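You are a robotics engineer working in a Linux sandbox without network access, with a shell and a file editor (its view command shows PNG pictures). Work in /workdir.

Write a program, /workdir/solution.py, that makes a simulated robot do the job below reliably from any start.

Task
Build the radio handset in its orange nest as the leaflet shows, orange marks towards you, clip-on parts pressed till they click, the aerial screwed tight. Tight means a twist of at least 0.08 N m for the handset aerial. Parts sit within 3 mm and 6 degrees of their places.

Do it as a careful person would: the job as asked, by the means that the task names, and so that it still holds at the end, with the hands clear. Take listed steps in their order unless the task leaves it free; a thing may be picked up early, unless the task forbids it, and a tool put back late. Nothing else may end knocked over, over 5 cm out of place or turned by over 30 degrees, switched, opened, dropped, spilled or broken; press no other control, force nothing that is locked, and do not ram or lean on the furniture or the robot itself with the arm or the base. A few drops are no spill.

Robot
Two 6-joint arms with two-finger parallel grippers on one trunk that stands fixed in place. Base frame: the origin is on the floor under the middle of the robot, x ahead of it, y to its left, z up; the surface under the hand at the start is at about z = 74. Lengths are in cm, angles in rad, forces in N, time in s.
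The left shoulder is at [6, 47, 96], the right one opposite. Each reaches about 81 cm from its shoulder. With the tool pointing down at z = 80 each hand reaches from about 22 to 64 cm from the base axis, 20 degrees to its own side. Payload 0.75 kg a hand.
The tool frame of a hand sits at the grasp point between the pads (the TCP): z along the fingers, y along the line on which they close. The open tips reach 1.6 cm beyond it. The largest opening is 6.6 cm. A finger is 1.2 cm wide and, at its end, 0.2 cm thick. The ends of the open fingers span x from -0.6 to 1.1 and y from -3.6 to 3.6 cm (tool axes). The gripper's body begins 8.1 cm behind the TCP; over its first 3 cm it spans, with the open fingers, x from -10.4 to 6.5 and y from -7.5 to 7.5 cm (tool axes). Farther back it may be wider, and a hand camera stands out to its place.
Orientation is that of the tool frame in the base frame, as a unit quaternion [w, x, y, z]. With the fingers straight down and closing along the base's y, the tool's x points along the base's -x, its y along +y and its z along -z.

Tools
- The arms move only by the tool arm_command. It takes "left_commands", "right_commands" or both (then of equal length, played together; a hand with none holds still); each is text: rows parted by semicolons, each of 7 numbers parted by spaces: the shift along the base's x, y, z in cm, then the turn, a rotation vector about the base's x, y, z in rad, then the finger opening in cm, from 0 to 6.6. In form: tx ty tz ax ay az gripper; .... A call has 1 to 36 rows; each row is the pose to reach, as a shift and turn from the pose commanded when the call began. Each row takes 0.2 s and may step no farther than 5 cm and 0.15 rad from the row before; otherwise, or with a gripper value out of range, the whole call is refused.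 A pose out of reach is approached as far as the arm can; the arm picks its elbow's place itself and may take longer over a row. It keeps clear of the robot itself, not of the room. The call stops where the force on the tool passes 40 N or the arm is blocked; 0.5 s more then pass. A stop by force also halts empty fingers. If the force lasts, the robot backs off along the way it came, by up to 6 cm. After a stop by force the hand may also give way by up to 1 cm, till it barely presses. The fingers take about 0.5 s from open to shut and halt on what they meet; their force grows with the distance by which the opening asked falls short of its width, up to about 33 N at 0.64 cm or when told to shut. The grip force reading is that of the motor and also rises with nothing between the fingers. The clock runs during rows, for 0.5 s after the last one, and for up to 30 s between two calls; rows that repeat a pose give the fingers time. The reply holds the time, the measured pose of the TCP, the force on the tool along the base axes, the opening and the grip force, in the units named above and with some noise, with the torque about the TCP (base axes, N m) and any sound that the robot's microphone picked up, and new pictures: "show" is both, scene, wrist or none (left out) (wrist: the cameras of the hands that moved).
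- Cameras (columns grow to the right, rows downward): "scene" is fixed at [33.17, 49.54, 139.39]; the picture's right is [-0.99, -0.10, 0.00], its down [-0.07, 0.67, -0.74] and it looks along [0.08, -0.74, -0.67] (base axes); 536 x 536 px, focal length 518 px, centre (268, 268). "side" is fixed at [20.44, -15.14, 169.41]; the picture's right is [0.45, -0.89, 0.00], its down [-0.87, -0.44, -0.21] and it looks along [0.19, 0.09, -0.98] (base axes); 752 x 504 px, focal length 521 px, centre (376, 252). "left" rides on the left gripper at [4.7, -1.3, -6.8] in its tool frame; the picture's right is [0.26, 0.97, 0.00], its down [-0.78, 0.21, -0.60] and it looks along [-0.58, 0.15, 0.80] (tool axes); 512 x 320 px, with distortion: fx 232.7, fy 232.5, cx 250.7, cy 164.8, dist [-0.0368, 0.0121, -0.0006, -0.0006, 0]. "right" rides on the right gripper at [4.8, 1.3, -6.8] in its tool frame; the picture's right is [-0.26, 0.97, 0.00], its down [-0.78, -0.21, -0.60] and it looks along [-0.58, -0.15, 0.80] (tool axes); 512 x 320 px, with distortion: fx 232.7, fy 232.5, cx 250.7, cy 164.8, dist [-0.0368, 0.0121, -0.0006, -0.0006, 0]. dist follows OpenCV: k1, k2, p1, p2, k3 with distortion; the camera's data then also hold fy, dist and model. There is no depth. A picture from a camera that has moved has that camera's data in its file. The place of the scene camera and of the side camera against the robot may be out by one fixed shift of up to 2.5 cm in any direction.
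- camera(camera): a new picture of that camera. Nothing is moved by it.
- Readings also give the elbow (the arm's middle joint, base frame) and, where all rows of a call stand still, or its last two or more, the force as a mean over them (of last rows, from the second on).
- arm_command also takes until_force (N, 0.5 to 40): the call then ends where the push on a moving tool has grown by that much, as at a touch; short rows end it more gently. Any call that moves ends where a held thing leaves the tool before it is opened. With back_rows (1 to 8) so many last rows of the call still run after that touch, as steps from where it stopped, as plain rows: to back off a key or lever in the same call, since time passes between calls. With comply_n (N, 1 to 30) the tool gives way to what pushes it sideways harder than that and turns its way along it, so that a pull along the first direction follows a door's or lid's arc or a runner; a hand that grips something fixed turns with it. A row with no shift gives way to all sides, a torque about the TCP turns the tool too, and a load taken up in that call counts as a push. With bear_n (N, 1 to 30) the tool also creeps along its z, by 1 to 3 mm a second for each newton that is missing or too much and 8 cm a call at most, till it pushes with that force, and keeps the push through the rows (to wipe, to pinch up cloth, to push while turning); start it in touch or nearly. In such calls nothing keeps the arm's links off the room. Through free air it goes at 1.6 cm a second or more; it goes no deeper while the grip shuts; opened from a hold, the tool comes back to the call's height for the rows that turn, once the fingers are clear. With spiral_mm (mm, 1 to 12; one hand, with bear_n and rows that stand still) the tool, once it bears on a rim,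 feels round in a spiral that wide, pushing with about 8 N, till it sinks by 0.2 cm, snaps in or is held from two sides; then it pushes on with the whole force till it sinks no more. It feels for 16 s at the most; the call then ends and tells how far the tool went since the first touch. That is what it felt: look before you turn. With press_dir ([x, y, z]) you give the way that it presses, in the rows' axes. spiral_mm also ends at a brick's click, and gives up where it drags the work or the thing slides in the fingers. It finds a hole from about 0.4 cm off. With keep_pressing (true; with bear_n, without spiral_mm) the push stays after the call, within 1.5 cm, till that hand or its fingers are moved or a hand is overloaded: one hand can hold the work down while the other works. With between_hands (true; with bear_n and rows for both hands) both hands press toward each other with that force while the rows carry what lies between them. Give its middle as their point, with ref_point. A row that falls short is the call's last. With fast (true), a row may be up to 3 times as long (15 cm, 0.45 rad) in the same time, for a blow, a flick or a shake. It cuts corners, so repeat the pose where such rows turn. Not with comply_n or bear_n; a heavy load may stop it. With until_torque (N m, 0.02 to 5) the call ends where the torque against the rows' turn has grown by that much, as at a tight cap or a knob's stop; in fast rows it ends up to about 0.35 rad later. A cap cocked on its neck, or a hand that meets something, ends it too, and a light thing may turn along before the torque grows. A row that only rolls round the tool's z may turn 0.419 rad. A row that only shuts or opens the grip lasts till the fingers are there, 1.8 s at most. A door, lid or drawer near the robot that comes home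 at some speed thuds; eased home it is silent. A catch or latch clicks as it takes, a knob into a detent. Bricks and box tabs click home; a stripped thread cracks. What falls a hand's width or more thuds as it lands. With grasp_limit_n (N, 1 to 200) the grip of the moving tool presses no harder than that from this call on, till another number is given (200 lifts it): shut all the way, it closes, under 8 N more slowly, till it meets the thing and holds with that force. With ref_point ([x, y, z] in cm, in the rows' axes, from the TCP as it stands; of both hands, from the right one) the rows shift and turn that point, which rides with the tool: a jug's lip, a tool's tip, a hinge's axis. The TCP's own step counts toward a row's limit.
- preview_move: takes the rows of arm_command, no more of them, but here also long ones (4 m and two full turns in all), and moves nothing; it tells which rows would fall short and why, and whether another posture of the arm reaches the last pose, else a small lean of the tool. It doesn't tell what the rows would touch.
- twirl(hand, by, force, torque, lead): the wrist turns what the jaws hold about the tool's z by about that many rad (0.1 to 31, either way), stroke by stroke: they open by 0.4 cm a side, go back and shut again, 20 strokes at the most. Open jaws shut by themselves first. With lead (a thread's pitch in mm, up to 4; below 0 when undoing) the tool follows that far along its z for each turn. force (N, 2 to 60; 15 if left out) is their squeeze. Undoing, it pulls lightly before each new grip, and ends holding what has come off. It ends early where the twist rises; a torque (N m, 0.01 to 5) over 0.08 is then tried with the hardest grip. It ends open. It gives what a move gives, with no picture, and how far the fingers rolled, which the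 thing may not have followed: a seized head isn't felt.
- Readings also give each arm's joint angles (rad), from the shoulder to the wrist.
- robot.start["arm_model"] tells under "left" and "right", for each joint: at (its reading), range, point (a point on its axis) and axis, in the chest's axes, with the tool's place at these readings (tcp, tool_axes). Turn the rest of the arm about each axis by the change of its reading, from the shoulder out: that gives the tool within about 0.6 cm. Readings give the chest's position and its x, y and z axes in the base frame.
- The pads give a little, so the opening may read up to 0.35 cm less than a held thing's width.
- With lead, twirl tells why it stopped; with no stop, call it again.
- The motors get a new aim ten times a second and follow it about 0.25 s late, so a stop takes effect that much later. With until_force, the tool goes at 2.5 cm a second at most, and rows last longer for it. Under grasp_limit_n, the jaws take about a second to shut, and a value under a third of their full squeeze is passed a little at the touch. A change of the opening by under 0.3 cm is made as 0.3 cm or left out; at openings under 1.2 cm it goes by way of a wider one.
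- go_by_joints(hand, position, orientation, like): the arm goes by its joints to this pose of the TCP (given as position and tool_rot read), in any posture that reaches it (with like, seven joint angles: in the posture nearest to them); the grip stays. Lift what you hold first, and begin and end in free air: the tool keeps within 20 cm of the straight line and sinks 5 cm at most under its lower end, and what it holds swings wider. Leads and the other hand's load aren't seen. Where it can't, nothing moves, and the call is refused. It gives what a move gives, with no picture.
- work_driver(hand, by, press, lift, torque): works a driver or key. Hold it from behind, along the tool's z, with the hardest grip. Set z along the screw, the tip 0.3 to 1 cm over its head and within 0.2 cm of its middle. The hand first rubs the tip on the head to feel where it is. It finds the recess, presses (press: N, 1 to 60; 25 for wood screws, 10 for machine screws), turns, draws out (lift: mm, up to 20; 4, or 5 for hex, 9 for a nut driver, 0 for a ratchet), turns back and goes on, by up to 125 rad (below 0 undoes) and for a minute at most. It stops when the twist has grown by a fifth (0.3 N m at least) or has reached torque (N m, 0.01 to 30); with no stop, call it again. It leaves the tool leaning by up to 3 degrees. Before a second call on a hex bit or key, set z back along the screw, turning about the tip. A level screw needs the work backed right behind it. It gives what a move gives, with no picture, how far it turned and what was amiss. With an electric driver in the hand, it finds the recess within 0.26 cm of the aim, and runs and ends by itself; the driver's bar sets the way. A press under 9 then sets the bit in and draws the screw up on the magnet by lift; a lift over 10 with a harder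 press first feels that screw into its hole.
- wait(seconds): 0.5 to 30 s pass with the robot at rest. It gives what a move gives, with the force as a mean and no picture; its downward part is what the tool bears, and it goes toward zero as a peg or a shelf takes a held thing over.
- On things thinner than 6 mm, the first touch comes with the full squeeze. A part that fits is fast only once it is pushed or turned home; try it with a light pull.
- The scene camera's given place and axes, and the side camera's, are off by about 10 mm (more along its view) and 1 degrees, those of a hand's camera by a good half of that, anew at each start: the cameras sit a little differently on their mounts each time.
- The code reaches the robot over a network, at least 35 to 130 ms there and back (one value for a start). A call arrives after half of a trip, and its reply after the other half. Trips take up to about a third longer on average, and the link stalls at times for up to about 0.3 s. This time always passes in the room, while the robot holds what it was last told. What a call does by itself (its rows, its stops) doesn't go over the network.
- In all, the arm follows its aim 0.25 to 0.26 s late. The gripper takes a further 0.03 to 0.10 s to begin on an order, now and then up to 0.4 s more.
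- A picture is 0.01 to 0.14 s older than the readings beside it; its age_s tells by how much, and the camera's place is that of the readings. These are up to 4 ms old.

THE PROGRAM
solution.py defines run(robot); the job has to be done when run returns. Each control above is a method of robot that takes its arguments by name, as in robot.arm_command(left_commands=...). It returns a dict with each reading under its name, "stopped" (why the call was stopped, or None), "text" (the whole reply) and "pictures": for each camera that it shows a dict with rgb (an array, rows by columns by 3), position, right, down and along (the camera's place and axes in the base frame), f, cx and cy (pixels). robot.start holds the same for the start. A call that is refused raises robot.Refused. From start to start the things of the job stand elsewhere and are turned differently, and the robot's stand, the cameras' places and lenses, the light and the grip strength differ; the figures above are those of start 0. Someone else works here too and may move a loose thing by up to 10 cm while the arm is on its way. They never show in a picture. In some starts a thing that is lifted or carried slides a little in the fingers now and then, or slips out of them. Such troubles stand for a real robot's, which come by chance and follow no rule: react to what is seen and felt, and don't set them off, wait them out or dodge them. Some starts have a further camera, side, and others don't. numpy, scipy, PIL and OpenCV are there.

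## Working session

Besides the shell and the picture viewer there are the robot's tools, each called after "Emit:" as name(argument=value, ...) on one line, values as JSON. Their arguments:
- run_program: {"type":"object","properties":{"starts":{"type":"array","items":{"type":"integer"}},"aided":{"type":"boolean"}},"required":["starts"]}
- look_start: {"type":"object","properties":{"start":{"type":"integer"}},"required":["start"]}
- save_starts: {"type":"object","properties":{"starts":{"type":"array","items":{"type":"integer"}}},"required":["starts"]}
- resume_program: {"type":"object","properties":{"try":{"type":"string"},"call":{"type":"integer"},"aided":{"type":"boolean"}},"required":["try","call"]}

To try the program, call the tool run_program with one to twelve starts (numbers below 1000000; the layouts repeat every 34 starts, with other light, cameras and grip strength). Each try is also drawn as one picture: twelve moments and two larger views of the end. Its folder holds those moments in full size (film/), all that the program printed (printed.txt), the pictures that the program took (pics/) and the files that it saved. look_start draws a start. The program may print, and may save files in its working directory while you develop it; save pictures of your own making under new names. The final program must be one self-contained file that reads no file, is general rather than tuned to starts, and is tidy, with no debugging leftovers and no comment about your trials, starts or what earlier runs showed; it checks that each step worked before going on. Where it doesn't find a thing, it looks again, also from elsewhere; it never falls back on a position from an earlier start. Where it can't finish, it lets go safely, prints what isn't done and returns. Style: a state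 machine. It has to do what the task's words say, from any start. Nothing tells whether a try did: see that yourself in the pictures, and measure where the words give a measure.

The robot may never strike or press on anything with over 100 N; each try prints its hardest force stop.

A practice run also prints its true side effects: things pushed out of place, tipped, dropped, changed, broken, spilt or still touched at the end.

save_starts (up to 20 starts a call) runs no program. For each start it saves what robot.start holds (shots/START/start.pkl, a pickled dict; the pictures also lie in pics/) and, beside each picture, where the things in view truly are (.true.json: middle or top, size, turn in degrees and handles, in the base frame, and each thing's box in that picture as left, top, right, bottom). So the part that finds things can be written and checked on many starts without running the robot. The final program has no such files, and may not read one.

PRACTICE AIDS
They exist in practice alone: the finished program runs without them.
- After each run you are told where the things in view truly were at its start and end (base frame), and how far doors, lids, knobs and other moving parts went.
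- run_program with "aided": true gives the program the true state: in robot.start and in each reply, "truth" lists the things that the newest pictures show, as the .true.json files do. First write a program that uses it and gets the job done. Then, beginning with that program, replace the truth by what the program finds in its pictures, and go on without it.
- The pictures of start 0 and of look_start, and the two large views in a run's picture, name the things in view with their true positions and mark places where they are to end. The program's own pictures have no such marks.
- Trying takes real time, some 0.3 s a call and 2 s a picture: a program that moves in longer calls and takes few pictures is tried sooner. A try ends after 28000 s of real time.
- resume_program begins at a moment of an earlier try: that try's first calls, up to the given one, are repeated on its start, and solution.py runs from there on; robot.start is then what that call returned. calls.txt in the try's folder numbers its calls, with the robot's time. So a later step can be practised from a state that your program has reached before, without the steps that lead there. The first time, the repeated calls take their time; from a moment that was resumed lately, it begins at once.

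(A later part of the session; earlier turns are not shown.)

```bash
cd /workdir; cat src/45_belief.py src/50_plan.py
```

```text
# ---------------------------------------------------------------- what is known, and how well


class Calibration:
    """What an arm's readings miss: joint offsets, flex under its weight, play that changes as it moves, the gripper's seat."""

    PLAY = np.array([3.0, 3.0, 3.0, 5.0, 5.0, 5.0]) * 1e-3
    SPREADS = np.r_[[0.03] * 6, [1.0] * 6, PLAY, [0.006] * 3, [0.1] * 3]

    def __init__(self, linkage, mount):
        self.linkage, self.mount = linkage, mount
        self.values = np.zeros(24)
        self.seen_from = None

    def correct(self, step):
        self.values = self.values + step

    def error(self, joints):
        offsets, flex, play, _ = self.values.reshape(4, 6)
        return offsets + flex * self.linkage.sag(joints) + play

    def tool(self, joints):
        return nudge(self.linkage.tool(joints + self.error(joints)), self.values[18:])

    def joints_for(self, tools, near=None):
        """The readings at which the tool truly takes one pose, or roughly many poses like those near these readings."""
        joints = self.linkage.solve(tools @ inverse(nudge(np.eye(4), self.values[18:])))
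        return joints - self.error(joints - self.error(joints) if near is None else near)

    def sensitivity(self, joints, pose):
        """How a thing that rides with the tool is nudged by each of the values."""
        by_joints = np.kron(np.eye(2), pose[:3, :3].T) @ self.linkage.jacobian(joints + self.error(joints), pose[:3, 3])
        return np.c_[by_joints, by_joints * self.linkage.sag(joints), by_joints, carried(inverse(self.tool(joints)) @ pose)]


class Belief:
    """A Kalman filter over the arms' calibrations and the poses of the nest and the parts."""

    FLOOR = np.diag(np.square([0.002] * 3 + [0.015] * 3))

    def __init__(self):
        self.cov, self.slots = np.zeros((0, 0)), {}

    def reset(self, member, cov):
        """From now on the member is known this well, and apart from all else."""
        if member not in self.slots:
            self.slots[member] = slice(len(self.cov), len(self.cov) + len(cov))
            self.cov = np.pad(self.cov, (0, len(cov)))
        slot = self.slots[member]
        self.cov[slot], self.cov[:, slot] = 0, 0
        self.cov[slot, slot] = cov

    def loosen(self, member, cov):
        self.cov[self.slots[member], self.slots[member]] += cov

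    def drift(self, calibration, joints):
        """Forgets as much of an arm's play as its way from the last picture to these readings calls for."""
        if calibration.seen_from is not None:
            way = np.abs(joints - calibration.seen_from)
            kept = np.exp(-(way.max() / 0.6) ** 1.5 - 0.04 * np.tanh(way / 0.003))
            index = self.slots[calibration].start + np.arange(12, 18)
            calibration.values[12:18] *= kept
            self.cov[index] *= kept[:, None]
            self.cov[:, index] *= kept
            self.cov[index, index] += (1 - kept ** 2) * calibration.PLAY ** 2
        calibration.seen_from = joints

    def sensitivity(self, view, body):
        """How the body's pose against the camera is nudged by each unknown."""
        out = np.zeros((6, len(self.cov)))
        out[:, self.slots[body]] = np.eye(6)
        if body.carrier is not view.hand:
            out[:, self.slots[view.hand.calibration]] = -view.hand.calibration.sensitivity(view.joints, body.pose)
            if body.carrier:
                out[:, self.slots[body.carrier]] = carried(body.local)
        return out

    def spread(self, view, body):
        """The covariance of the body's pose against the camera."""
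        sensitivity = self.sensitivity(view, body)
        return sensitivity @ self.cov @ sensitivity.T + self.FLOOR

    def absorb(self, view, body, match):
        """Takes in a match that was made with the present spread as its prior."""
        sensitivity, firm = self.sensitivity(view, body), np.linalg.inv(self.spread(view, body))
        gain = self.cov @ sensitivity.T @ firm
        before = view.sees(body)
        wanted = sensitivity @ gain @ gap(before, match.pose)
        self.correct(gain @ gap(before, match.pose))
        self.correct(gain @ (wanted - gap(before, view.sees(body))))
        self.cov -= gain @ (np.linalg.inv(firm) - np.linalg.inv(firm + match.information)) @ gain.T
        self.cov = (self.cov + self.cov.T) / 2

    def correct(self, step):
        for member, slot in self.slots.items():
            member.correct(step[slot])
# ---------------------------------------------------------------- planning grasps

PLAY, SEAT_PLAY, STANDOFF = 0.5, 0.3, 3.8
SKEWS = np.radians([0, -12, 12, -25, 25])
# For fingertips, fingers and body: the margin kept sideways, and the least and an ample height over things.
CLEARANCES = ((0.06, 0.1, 0.3), (0.35, 0.3, 1.0), (0.9, 0.6, 4.0))


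def lattice(xs, ys, zs, spacing):
    return np.array(list(product(*(np.linspace(a, b, int(np.ceil((b - a) / spacing)) + 1) for a, b in (xs, ys, zs)))))


def finger_points(rows, count, width, opening):
    """Points on the space that both fingers sweep between two widths."""
    steps = np.linspace(0, 1, count)[:, None]
    return np.array([(x, side * y, z) for z, x0, x1, y0, y1 in rows[0] + steps * (rows[1] - rows[0])
                     for x in (x0, (x0 + x1) / 2, x1) for y in (width / 2 + y0, opening / 2 + y1) for side in (-1, 1)])


def gripper_points(width, opening):
    """The gripper's surface, in three groups from the fingertips to the body."""
    around = np.linspace(0, 2 * np.pi, 12, endpoint=False)
    wrist = [(4 * np.cos(a), 4 * np.sin(a), z) for a in around for z in (-13, -16, -19, -22)]
    return (finger_points(FINGER[:2], 7, width, opening),
            np.vstack([finger_points(rows, 4, width, opening) for rows in (FINGER[1:3], FINGER[2:], KNUCKLE)]),
            np.vstack([lattice((-10.4, 6.5), (-7.5, 7.5), (-8.1, -8.1), 1.9), lattice((3.0, 6.4), (-3.4, 3.4), (-7.0, -5.6), 1.7), wrist]))


@dataclass
class Grasp:
    """The tool's pose in a part's axes, the width between the pads, and what speaks against it."""
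    pose: np.ndarray
    width: float
    squeeze: float
    cost: float


def grasps_of(part):
    """Ways to hold a part; those that its symmetry makes of them are left out."""
    found = []
    for hold in part.holds:
        spans = np.array(hold.spans)
        width = np.ptp(spans[hold.axis])
        spans[hold.axis] = spans[hold.axis].mean()
        face = lattice(*spans, 0.1)
        area = np.prod(np.delete(np.ptp(spans, axis=1), hold.axis)) / len(face)
        gripper = np.vstack(gripper_points(width + 0.1, width + 2 * PLAY))
        for side, angle, point, depth in product((1, -1) if part.symmetry == 1 else (1,), np.radians(np.arange(0, 360, 7.5)),
                                                 hold.points, (-0.2, 0.0, 0.2, 0.45, 0.8)):
            across = side * np.eye(3)[hold.axis]
            forward = turn(angle * across) @ np.eye(3)[hold.axis - 1]
            rotation = np.c_[np.cross(across, forward), across, forward]
            pose = frame(rotation, point - rotation @ [PAD_X, 0, TIP - depth])
            x, _, z = apply(inverse(pose), face).T
            covered = area * ((z < TIP) & (z > 0) & (np.abs(x - PAD_X) < 0.5 + 0.25 * (TIP - z))).sum()
            if covered > 0.22:
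                found.append(Grasp(pose, width, hold.squeeze, hold.cost + 0.5 / covered + 0.12 * (point[0] - part.shape.centre[0]) ** 2))
        mine = [grasp for grasp in found if grasp.width == width]
        poses = np.array([grasp.pose for grasp in mine])
        touching = part.shape.holds(placed(poses, gripper), grow=0.02).any(axis=1)
        found = [grasp for grasp in found if grasp.width != width] + [g for g, bad in zip(mine, touching) if not bad]
    return found


def placed(poses, points):
    """The points at each of the poses."""
    return points @ np.swapaxes(poses[:, :3, :3], 1, 2) + poses[:, None, :3, 3]


class Relief:
    """How high things stand over the table; behind x = back the leaflet is taken to rise."""

    CELL, CORNER, CELLS = 0.125, np.array([12.0, -58.0]), np.array([608, 928])

    def __init__(self, level, back, things):
        self.level = level
        self.xs, self.ys = (self.CORNER[k] + self.CELL * np.arange(self.CELLS[k]) for k in (0, 1))
        self.heights = (level + 1.3 * np.maximum(self.xs[:, None] - back, 0) + 0 * self.ys).astype(np.float32)
        for shape, pose in things:
            for corners in shape.corners:
                corners = apply(pose, corners)
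                cells = self.cells(corners)
                low, high = cells.min(axis=0), cells.max(axis=0) + 1
                window = self.heights[low[0]:high[0], low[1]:high[1]]
                outline = cv2.convexHull((cells - low)[:, ::-1].astype(np.int32))
                np.maximum(window, cv2.fillConvexPoly(np.zeros_like(window), outline, float(corners[:, 2].max())), out=window)
        self.grown = {}

    def cells(self, points):
        return np.clip(((points[..., :2] - self.CORNER) / self.CELL).astype(int), 0, self.CELLS - 1)

    def headroom(self, poses, points, margin):
        """For each pose, the least height of the points over all that lies within the margin of them."""
        if margin not in self.grown:
            size = 2 * int(np.ceil(margin / self.CELL)) + 1
            self.grown[margin] = cv2.dilate(self.heights, cv2.getStructuringElement(cv2.MORPH_ELLIPSE, (size, size)))
        points = placed(poses, points)
        cells = self.cells(points)
        return (points[..., 2] - self.grown[margin][cells[..., 0], cells[..., 1]]).min(axis=1)

    @cached_property
    def space(self):
        """How far each place is from the nearest thing."""
        return self.CELL * cv2.distanceTransform((self.heights < self.level + 0.1).astype(np.uint8), cv2.DIST_L2, 5)


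def strain(joints):
    """What speaks against postures; without bound where they cannot be taken."""
    room = np.minimum(joints - LOWEST, HIGHEST - joints)
    cost = (np.maximum(0, 1 - room / [0.2, 0.2, 0.25, 0.3, 0.25, 0.25]) ** 2) @ [1, 1, 4, 2, 3, 1] + 0.15 * joints[..., 3] ** 2
    return np.where((room > 0).all(axis=-1), cost, np.inf)


def turns_of(part, count=None):
    return np.array([frame(turn(angle * Z)) for angle in np.linspace(0, 2 * np.pi, count or part.symmetry, endpoint=False)])


@dataclass
class Rating:
    """For a part at a pose, and for each hand and grasp: the cost of holding it so, the tool's pose and its opening."""
    pose: np.ndarray
    costs: np.ndarray
    tools: np.ndarray
    openings: np.ndarray


@dataclass
class Move:
    """One hand takes a part up with the tool at reach (the part's axes), and to the target with the tool at drop."""
    side: str
    grasp: Grasp
    reach: np.ndarray
    opening: float
    target: np.ndarray
    drop: np.ndarray
    cost: float


class Planner:
    """Finds the cheapest chain of grasps that takes a part to its seat, by way of free places on the table if need be."""

    REGRASP, HOMES = 7.0, ((33, 0), (35, 15), (35, -15))

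    def __init__(self, part, grasps, hands):
        self.part, self.grasps, self.hands = part, grasps, hands
        self.poses = np.array([grasp.pose for grasp in grasps])
        self.widths = np.array([grasp.width for grasp in grasps])
        self.costs = np.array([grasp.cost for grasp in grasps])

    def rate(self, pose, relief, seat=False, skews=(0.0,), slack=1.0):
        """With skews, the fingers may also meet the part askew and turn it as they close."""
        turns = turns_of(self.part)
        tools = (pose @ turns)[:, None] @ self.poses
        pads = tools[..., :3, :3] @ [PAD_X, 0, TIP - 0.5] + tools[..., :3, 3]
        tools = np.concatenate([frame(turn(skew * Z)) @ tools for skew in skews])
        tools[..., :3, 3] = np.tile(pads, (len(skews), 1, 1)) - tools[..., :3, :3] @ [PAD_X, 0, TIP - 0.5]
        skew = np.abs(np.repeat(skews, len(turns)))[:, None] + 0 * self.widths
        spans = self.widths / np.cos(skew) + 1.6 * np.tan(skew)
        possible = (np.abs(tools[..., 2, 1]) < 0.15) & (tools[..., 2, 2] < -0.5) & (spans < WIDEST - 0.6)
        openings = np.minimum(spans + 2 * (SEAT_PLAY if seat else PLAY), WIDEST)
        these = tools[possible]
        tilt = np.arcsin(these[:, 2, 0])
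        joints = np.array([hand.calibration.joints_for(these, hand.arm.joints) for hand in self.hands.values()])
        cost = strain(joints) + (6 if seat else 2) * np.maximum(0, 1.15 - joints[..., 2]) ** 2
        cost += np.where(tilt < 0, 4.0 if seat else 2.5, 2.0) * tilt ** 2 + 12 * skew[possible]
        sizes = np.c_[np.broadcast_to(self.widths, possible.shape)[possible], openings[possible]]
        for size in np.unique(sizes, axis=0):
            for points, (margin, least, ample) in zip(gripper_points(*size), CLEARANCES):
                left = (sizes == size).all(axis=1) & np.isfinite(cost).any(axis=0)
                room = relief.headroom(these[left], points, margin * slack)
                if ample > 1 and not seat:
                    room = np.minimum(room, relief.headroom(these[left] @ shift(z=-STANDOFF), points, margin * slack))
                cost[:, left] += np.where(room > least * slack, 3 * np.maximum(0, 1 - room / ample) ** 2, np.inf)
        costs = np.full((len(cost), *possible.shape), np.inf)
        costs[:, possible] = cost
        best = costs.argmin(axis=1), np.arange(len(self.grasps))
        return Rating(pose, costs.min(axis=1), tools[best], openings[best])

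    def stops(self, relief):
        """Poses in which the part could be laid down."""
        part, poses = self.part, []
        radius = np.linalg.norm(part.shape.hull - part.shape.centre, axis=1).max()
        for x, y in self.HOMES:
            cost = (np.hypot(relief.xs[:, None] - x, relief.ys - y) + 4 * np.maximum(0, radius + 3 - relief.space)
                    + 10 * np.maximum(0, 29 + radius / 2 - relief.xs[:, None]))
            row, column = np.unravel_index(cost.argmin(), cost.shape)
            place = np.array([relief.xs[row], relief.ys[column], relief.level])
            for rest in part.rests[:2]:
                for rotation in turns_of(part, 24)[:24 // part.symmetry if abs(rest[2, 2]) > 0.9 else 24, :3, :3]:
                    pose = part.resting(rotation @ rest, place)
                    if relief.space[tuple(relief.cells(apply(pose, part.shape.table[::8, :3])).T)].min() > 1.0:
                        poses.append(pose)
        return poses

    def link(self, source, target):
        costs = source.costs + target.costs + self.costs
        hand, index = best = np.unravel_index(costs.argmin(), costs.shape)
        return Move(list(self.hands)[hand], self.grasps[index], inverse(source.pose) @ source.tools[best], source.openings[best],
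                    target.pose, target.tools[best], costs[best])

    def chain(self, source, seat, relief):
        """The moves, or none where there is no way."""
        first, last = self.rate(source, relief), self.rate(seat, relief, seat=True)
        chains = [[self.link(first, last)]]
        if chains[0][0].cost < self.REGRASP + 4:
            return chains[0]
        first = self.rate(source, relief, skews=SKEWS)
        if not np.isfinite(first.costs.min() + last.costs.min()):
            return []
        stops = [self.rate(pose, relief) for pose in self.stops(relief)]
        heads, tails = [self.link(first, stop) for stop in stops], [self.link(stop, last) for stop in stops]
        chains += zip(heads, tails)
        if min(map(self.price, chains)) > 2 * self.REGRASP + 8:
            cheapest = [np.argsort([move.cost for move in moves])[:60] for moves in (heads, tails)]
            chains += [(heads[a], self.link(stops[a], stops[b]), tails[b]) for a, b in product(*cheapest)]
        best = min(chains, key=self.price)
        return list(best) if np.isfinite(self.price(best)) else []

    def price(self, chain):
        return sum(move.cost for move in chain) + self.REGRASP * (len(chain) - 1) if chain else np.inf
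```

```bash
cd /workdir; cat src/55_motion.py src/60_scene.py
```

```text
# ---------------------------------------------------------------- moving a hand


class HandView(View):
    """A picture from a hand's camera."""

    def __init__(self, picture, hand):
        super().__init__(picture)
        self.hand, self.joints, self.width = hand, hand.arm.joints, hand.arm.width
        block_fingers(self, hand.calibration.mount, self.width)

    @property
    def pose(self):
        return self.hand.calibration.tool(self.joints) @ self.hand.calibration.mount

    def sees(self, body):
        """The body's pose in the camera's axes, as far as it is known."""
        return inverse(self.pose) @ body.pose


def line(start, goal, count):
    step = np.r_[rotvec(goal[:3, :3] @ start[:3, :3].T), (goal - start)[:3, 3]]
    return [frame(turn(k * step[:3]) @ start[:3, :3], start[:3, 3] + k * step[3:]) for k in np.linspace(0, 1, count)]


def raised(pose, height):
    return shift(z=height) @ pose


class Hand:
    """An arm with its gripper and camera, moved in true poses."""

    FAST, SLOW, TURN = 4.2, 0.5, 0.135

    def __init__(self, robot, side, belief):
        self.robot, self.side, self.belief = robot, side, belief
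        self.arm = Arm(robot, side)
        view = View(robot.start['pictures'][side])
        mount, _ = find_mount(view, inverse(self.arm.linkage.tool(self.arm.joints)) @ view.told, self.arm.width)
        self.calibration = Calibration(self.arm.linkage, mount)
        belief.reset(self.calibration, np.diag(Calibration.SPREADS ** 2))
        self.load = None
        self.parking = frame(turn(-0.6 * SIDES[side] * Z) @ DOWN, (30, 43 * SIDES[side], 101))

    @property
    def pose(self):
        return self.calibration.tool(self.arm.joints)

    def joints_for(self, tool):
        return np.clip(self.calibration.joints_for(tool), LOWEST - 0.05, HIGHEST + 0.05)

    def joints_along(self, tools):
        path = np.unwrap([self.calibration.joints_for(tool) for tool in tools], axis=0)
        return np.clip(path, LOWEST - 0.05, HIGHEST + 0.05)

    def run(self, path, stride, opening=None, look=False):
        """Goes along a dense path of joint angles, easing in and out, at most stride a row."""
        tools = [self.arm.linkage.tool(joints) for joints in path]
        steps = np.array([gap(a, b) for a, b in zip(tools, tools[1:])]).reshape(-1, 2, 3)
        lengths = np.maximum((np.linalg.norm(steps, axis=2) / [self.TURN, stride]).max(axis=1),
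                             np.abs(np.diff(path, axis=0)).max(axis=1) / 0.16)
        marks = np.r_[0, np.cumsum(lengths)]
        speeds, ramp = np.ones(1), 1.5 + stride / 2
        while speeds.sum() < marks[-1] or speeds.max() * ramp > len(speeds) + 1:
            counts = np.arange(1, len(speeds) + 2)
            speeds = np.minimum(1, np.minimum(counts, counts[::-1]) / ramp)
        places = np.cumsum(speeds) * marks[-1] / speeds.sum()
        rows = np.array([np.interp(places, marks, angles) for angles in np.transpose(path)]).T
        if not look:
            return self.arm.follow(rows, opening)
        self.arm.follow([*rows, rows[-1]], opening, show='wrist')
        return self.view(self.arm.reply)

    def view(self, reply):
        self.belief.drift(self.calibration, self.arm.joints)
        return HandView(reply['pictures'][self.side], self)

    def swing(self, joints, look=False):
        """Goes straight by the joints; for free air only."""
        self.arm.bias /= 2
        return self.run(np.linspace(self.arm.joints, joints, 20), self.FAST, look=look)

    def glide(self, goal, stride=2.0, opening=None, look=False):
        """Goes in a straight line."""
        return self.run(self.joints_along(line(self.pose, goal, 8)), stride, opening, look)

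    def points(self, opening=None):
        """Points on the gripper and its load, in the tool's axes."""
        groups = list(gripper_points(*sorted([self.arm.width, opening or self.arm.width])))
        return np.vstack(groups + ([apply(self.load.local, self.load.shape.table[::5, :3])] if self.load else []))

    def travel(self, goal, relief, opening=None, look=False):
        """Goes up, over all things and down to the goal."""
        start, points = self.pose, self.points(opening)
        for rise in (0, 1.5, 3, 5, 7, 9, 12, 15, 19):
            top = max(start[2, 3], goal[2, 3]) + rise
            up, down = (self.joints_along(line(pose, raised(pose, top - pose[2, 3]), 6)) for pose in (start, goal))
            over = np.linspace(up[-1], down[-1], 30)
            if relief.headroom(np.array([self.calibration.tool(joints) for joints in over]), points, 1.5).min() > 1.5:
                break
        self.arm.bias /= 2
        return self.run(np.vstack([up, over, down[::-1]]), self.FAST, opening, look)

    def miss(self, goal, point=(PAD_X, 0, TIP)):
        """How far a point of the tool is from where the goal wants it."""
        return apply(self.pose, point) - apply(goal, point)

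    def learn(self, goal):
        """Makes up, from now on, for some of what the arm has missed a goal in free air by."""
        self.arm.bias = self.arm.bias + 0.4 * (self.arm.joints - self.joints_for(goal))

    def settle(self, goal, tolerance, point=(PAD_X, 0, TIP), tries=5):
        for _ in range(tries):
            miss = self.miss(goal, point)
            if np.linalg.norm(miss * [1, 1, 0.5]) < tolerance:
                break
            self.arm.follow([self.joints_for(goal)])
            self.learn(goal)

    def land(self, goal, height):
        """Comes straight down on the goal from this height over it."""
        above = raised(goal, height)
        lift = raised(self.pose, above[2, 3] - self.pose[2, 3])
        way = [lift] * 2 if lift[2, 3] > self.pose[2, 3] + 0.3 else []
        way += [above] * 2 + [raised(goal, height * share) for share in (0.6, 0.3, 0.1, 0)]
        self.arm.follow(self.joints_along(way))

    def press(self, goal, point, force):
        """Pushes a point of the tool down, at the height where it is, with about this force."""
        joints = self.joints_for(raised(goal, self.miss(goal, point)[2]))
        aim = self.arm.aim_for(joints, 0) + self.arm.give(joints, -force * Z, apply(self.arm.linkage.tool(joints), point))
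        self.arm.send([self.arm.aim + (aim - self.arm.aim) * share for share in (0.5, 1, 1)])

    def orbit(self, pose, axis, start, end, push=0.0):
        """The aims that take the tool round an upright axis, from one turn of the pose to another, pushing down."""
        angles = np.linspace(start, end, int(abs(end - start) / 0.13) + 2)
        path = self.joints_along([spun(pose, angle, axis) for angle in angles])
        return [self.arm.aim_for(joints, 0.6 * np.clip((joints - before) / 0.002, -1, 1)) + self.arm.give(joints, -push * Z)
                for before, joints in zip(path, path[1:])]

    def blank(self):
        """A view that only tells what the fingers hide now."""
        return HandView(self.robot.start['pictures'][self.side], self)

    def grip(self, opening, squeeze=200.0):
        self.arm.send([self.arm.aim], opening, grasp_limit_n=squeeze)

    def look(self):
        return self.view(self.robot.camera(camera=self.side))

    def aimed(self, eye, target, azimuth):
        """The tool pose from which the camera at eye sees the target just beyond the fingertips, with azimuth upwards."""
        along = unit(np.subtract(target, eye))
        right = unit(np.cross(along, [np.cos(azimuth), np.sin(azimuth), 0]))
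        return frame(np.c_[right, np.cross(along, right), along] @ turn(-0.2 * X), eye) @ inverse(self.calibration.mount)
# ---------------------------------------------------------------- finding things and keeping track of them

TABLE = 74.0
ORTHO = 0.25
# What gives a thing away from above: its paint, the height and half width of the spot, and the spot's place on it.
TELLS = {'nest': ('orange', NEST_TOP, 4.4, (0, 0, NEST_TOP)), 'case': ('dark', 0.8, 3.2, (0, 0, 0.8)),
         'battery': ('orange', 1.2, 1.6, (-0.2, 0, 0.85)), 'board': ('green', 1.2, 2.8, (0, 0, BOARD_TOP)),
         'button': ('green', 0.7, 0.8, (0, 0, 1.2)), 'crystal': ('edgy', 0.6, 0.8, (0, 0, 0.7)),
         'blue stick': ('blue', 1.5, 1.0, (0, 0, 0.6)), 'yellow stick': ('yellow', 1.5, 1.0, (0, 0, 0.6)),
         'cover': ('dark', COVER_TOP, 1.0, (STICK_X, 0, COVER_TOP)), 'aerial': ('dark', 1.2, 1.0, (0, 0, 1.1)),
         'lens': ('red', 0.7, 0.6, (0, 0, 0.65)), 'blue cap': ('blue', 0.8, 0.9, (0, 0, 0.7)),
         'yellow cap': ('yellow', 0.8, 0.9, (0, 0, 0.7))}


def spreads(pose, axes, turns, shifts, about=(0, 0, 0)):
    return np.linalg.inv(firmness(pose, axes, turns, shifts, about))


def silhouette(view, shape, pose):
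    return cv2.convexHull(np.round(view.project(apply(pose, shape.hull))).astype(np.int32))


def pixel_doubt(view, shape, pose, cov):
    """By how many pixels the shape's corners may be out."""
    corners = shape.hull[::1 + len(shape.hull) // 8]
    seen = apply(pose, corners)
    moves = [view.project(apply(nudge(pose, 0.01 * step), corners)) - view.project(seen) for step in np.linalg.cholesky(cov).T]
    return 100 * np.sqrt(np.square(moves).sum(axis=(0, 2)).mean() / 2)


@dataclass
class Sighting:
    """A pose at which a thing may be (in the nest's axes), and how much speaks for it."""
    local: np.ndarray
    merit: float


class Scene:
    """The nest and the parts, as the hands' cameras have shown them."""

    def __init__(self, belief):
        self.belief = belief
        self.nest, self.parts = Body('nest', nest_shape()), kit()
        self.named = {body.name: body for body in (self.nest, *self.parts)}

    @property
    def level(self):
        return self.nest.pose[2, 3] if self.nest.known else TABLE

    def others(self, view, body):
        return [other for other in self.named.values()
                if other is not body and other.known and other.carrier in (None, self.nest, view.hand)]

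    def screens(self, view, body, pose):
        """The things that may hide some of a body at this pose in the camera's axes."""
        x, y, w, h = cv2.boundingRect(silhouette(view, body.shape, pose))
        found = []
        for other in self.others(view, body):
            place = view.sees(other)
            a, b, c, d = cv2.boundingRect(silhouette(view, other.shape, place))
            if apply(place, other.shape.hull)[:, 2].min() > 0.5 and a < x + w and x < a + c and b < y + h and y < b + d:
                found.append((other.shape, place))
        return found

    def fit_near(self, view, body, pose, cov, screens):
        """The best match near a pose that is known this well."""
        firm, doubt = np.linalg.inv(cov), pixel_doubt(view, body.shape, pose, cov)
        starts = [pose]
        if doubt > 1.5:
            centre = apply(pose, body.shape.centre)
            along = centre @ pose[:3, :3]
            scale = np.sqrt(along @ cov[3:, 3:] @ along) / (centre @ centre)
            vague = scale * np.ptp(silhouette(view, body.shape, pose), axis=0).max() > 3
            starts += [slide_search(view, body.shape, shift(*(k * scale * centre)) @ pose, 3 * doubt + 2, screens)[1]
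                       for k in ((-1.4, 0, 1.4) if vague else (0,))]
        reaches = (10, 7, 5, 3, 2, 1.5, 1.5)[np.searchsorted([-8, -5, -1.5], -doubt):]
        return max((refine(view, body.shape, start, pose, firm, screens, reaches) for start in starts), key=lambda m: m.count)

    def judge(self, view, body, pose, cov, screens):
        """That match, and its merit (0 to 1) by edges and paint."""
        match = self.fit_near(view, body, pose, cov, screens)
        paint = paint_agreement(view, body.shape, match.pose, screens)
        return match, match.share * (0.8 if paint is None else 0.2 + 0.8 * paint)

    def match(self, view, body):
        """The best match where a body is thought to be; None if too little of it shows."""
        pose = view.sees(body)
        if apply(pose, body.shape.centre)[2] < 3:
            return None
        screens = self.screens(view, body, pose)
        if len(visible_edges(view, body.shape, pose, screens).index) < 16:
            return None
        return self.fit_near(view, body, pose, self.belief.spread(view, body), screens)

    def seeds(self, view, body, most=3):
        """Places in a view that have the body's paint and about its size."""
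        paint, height, size, _ = TELLS[body.name]
        eye = view.pose[:3, 3]
        span = np.arange(-36, 36, ORTHO)
        grid = np.stack([*np.meshgrid(eye[0] + span, eye[1] + span), np.full((len(span),) * 2, self.level + height)], -1)
        seen = apply(inverse(view.pose), grid)
        pixels = view.project(seen)
        taken = np.zeros_like(view.blocked)
        for other in self.others(view, body):
            if apply(view.sees(other), other.shape.hull)[:, 2].min() > 0.5:
                cv2.fillConvexPoly(taken, silhouette(view, other.shape, view.sees(other)), 1)
        if paint == 'edgy':
            xx, _, yy = view.slopes[0]
            layer = np.minimum(np.sqrt(xx + yy) / 0.05, 1)[FARTHEST:-FARTHEST, FARTHEST:-FARTHEST] * view.paints[..., 0]
        else:
            layer = view.paints[..., PAINTS.index(paint)]
        free = view.shows(pixels) & (seen[..., 2] > 2) & (view.sample(pixels, cv2.dilate(taken, np.ones((7, 7)))) == 0)
        free = (free & (grid[..., 0] > 15) & (grid[..., 0] < 72) & (np.abs(grid[..., 1]) < 50)).astype(np.float32)
        layer = view.sample(pixels, np.ascontiguousarray(layer)) * free
        inner, outer = (cv2.GaussianBlur(layer, (0, 0), k * size / ORTHO) for k in (0.7, 1.6))
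        response = inner - 1.3 * outer
        peaks = (response >= cv2.dilate(response, np.ones((int(2 * size / ORTHO) | 1,) * 2))) & (response > 0.07)
        self.responses = np.sort(response[peaks])[::-1]
        return grid[peaks][np.argsort(-response[peaks])[:most]]

    def lying(self, view, body, pose, place=0.2, yaw=0.1):
        """The covariance, against the camera, of a thing that rests on the table at about this pose."""
        sensitivity = view.hand.calibration.sensitivity(view.joints, view.pose @ pose)
        slot = self.belief.slots[view.hand.calibration]
        cov = spreads(pose, view.pose[:3, :3].T, (0.02, 0.02, yaw), (place, place, 0.15), body.shape.centre)
        return cov + (0 if self.nest.known else sensitivity @ self.belief.cov[slot, slot] @ sensitivity.T)

    def scan(self, view, body, seed, rests, most=4):
        """The best matches of a body that rests in one of these ways with its tell at about the seed."""
        _, _, size, spot = TELLS[body.name]
        scale = view.focal[0] / np.linalg.norm(seed - view.pose[:3, 3])
        back, tried = inverse(view.pose), []
        screens = self.screens(view, body, back @ body.resting(np.eye(3), seed * [1, 1, 0] + self.level * Z))
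        for rest in rests:
            radius = np.linalg.norm(((body.shape.hull - spot) @ rest.T)[:, :2], axis=1).max()
            turns = getattr(body, 'symmetry', 2) if abs(rest[2, 2]) > 0.9 else 1
            count = 1 if turns == ROUND else max(3, int(np.ceil(max(16, 1.3 * radius * scale) / turns)))
            for k in range(count):
                pose = body.resting(turn(2 * np.pi * k / count / turns * Z) @ rest, self.level * Z)
                pose = shift(*(seed - apply(pose, spot))[:2]) @ pose
                score, pose = slide_search(view, body.shape, back @ pose, 0.9 * size * scale + 2, screens)
                tried.append((score + 0.3 * (paint_agreement(view, body.shape, pose, screens) or 0), pose))
        tried.sort(key=lambda entry: -entry[0])
        self.scores = [t[0] for t in tried[:most]]
        poses = [pose for score, pose in tried[:most] if score > tried[0][0] - 0.15]
        poses += [pose @ spun(np.eye(4), np.pi, body.shape.centre) for pose in poses[:1] if body.name == 'cover']
        return sorted((self.judge(view, body, pose, self.lying(view, body, pose), screens) for pose in poses),
                      key=lambda entry: -entry[1])

    def find_nest(self, view):
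        """Takes the nest from a view, if it shows it."""
        found = [entry for seed in self.seeds(view, self.nest, 2) for entry in self.scan(view, self.nest, seed, (UPRIGHT,))]
        match, merit = max(found, key=lambda entry: entry[1] * entry[0].count, default=(None, 0))
        if merit < 0.55 or match.count < 110:
            return False
        pose = view.pose @ match.pose
        yaw = wrapped(2 * heading(pose) + np.pi) / 2 - np.pi / 2
        self.nest.local = frame(turn(yaw * Z), [*pose[:2, 3], TABLE])
        self.belief.reset(self.nest, np.diag(np.square([1e-4, 1e-4, 0.15, 3, 3, 0.5])))
        pose = match.pose @ frame(turn(np.pi * round(wrapped(yaw - heading(pose)) / np.pi) * Z))
        prior = view.sees(self.nest)
        firm = np.linalg.inv(self.belief.spread(view, self.nest))
        self.belief.absorb(view, self.nest, refine(view, self.nest.shape, pose, prior, firm))
        return True

    def take_in(self, view):
        """Learns from all that is near in a view, the clearest first; gives the share of each thing's edges that showed."""
        matches = {body: self.match(view, body) for body in self.others(view, None)
                   if np.ptp(body.shape.hull, axis=0).max() > 0.065 * np.linalg.norm(body.middle - view.pose[:3, 3])}
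        order = sorted(filter(matches.get, matches), key=lambda body: -matches[body].count * matches[body].share ** 2)
        for body in order:
            if body is not order[0] and body.carrier is not view.hand:
                matches[body] = self.match(view, body) or matches[body]
            match = matches[body]
            if match.share > (0.58 if body.name != 'crystal' else 0.7) or body.carrier is view.hand and match.share > 0.4:
                self.belief.absorb(view, body, match)
            elif match.share > 0.4 and body is not self.nest and not body.fitted:
                body.correct(gap(view.sees(body), match.pose))
        return {body: matches[body].share for body in order}

    def put(self, part, carrier, pose, cov):
        part.carrier, part.local = carrier, inverse(carrier.pose) @ pose
        self.belief.reset(part, cov)

    def lay(self, part, pose, place=0.3, yaw=0.08):
        """The part rests on the table at about this pose."""
        up = pose[2, :3]
        rotation = aligning(pose[:3, :3] @ (np.sign(up) * (np.abs(up) == np.abs(up).max())), Z) @ pose[:3, :3]
        pose = part.resting(rotation, apply(pose, part.shape.centre) * [1, 1, 0] + self.level * Z)
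        self.put(part, self.nest, pose, spreads(pose, np.eye(3), (0.005, 0.005, yaw), (place, place, 0.05), part.shape.centre))

    def seat_of(self, part):
        """Where the part belongs, by where its host is."""
        host = self.named[part.host]
        if host is self.nest or not host.fitted:
            return self.nest.pose @ part.seat
        turns = host.local @ turns_of(host)
        level = turns[np.argmax(turns[:, 0, 0])]
        return self.nest.pose @ shift(*(level[:3, 3] - host.seat[:3, 3])) @ spun(part.seat, heading(level), host.seat[:3, 3])

    def relief(self, without=None, fitted=()):
        """All things but one and those in a hand, with some taken to be at their seats already."""
        things = [(body.shape, self.seat_of(body) if body in fitted else body.pose) for body in self.named.values()
                  if body is not without and body.known and body.carrier in (None, self.nest)]
        back = max([self.nest.middle[0] + 17] + [body.middle[0] + 4 for body in self.named.values() if body.known])
        return Relief(self.level, back, things)
```

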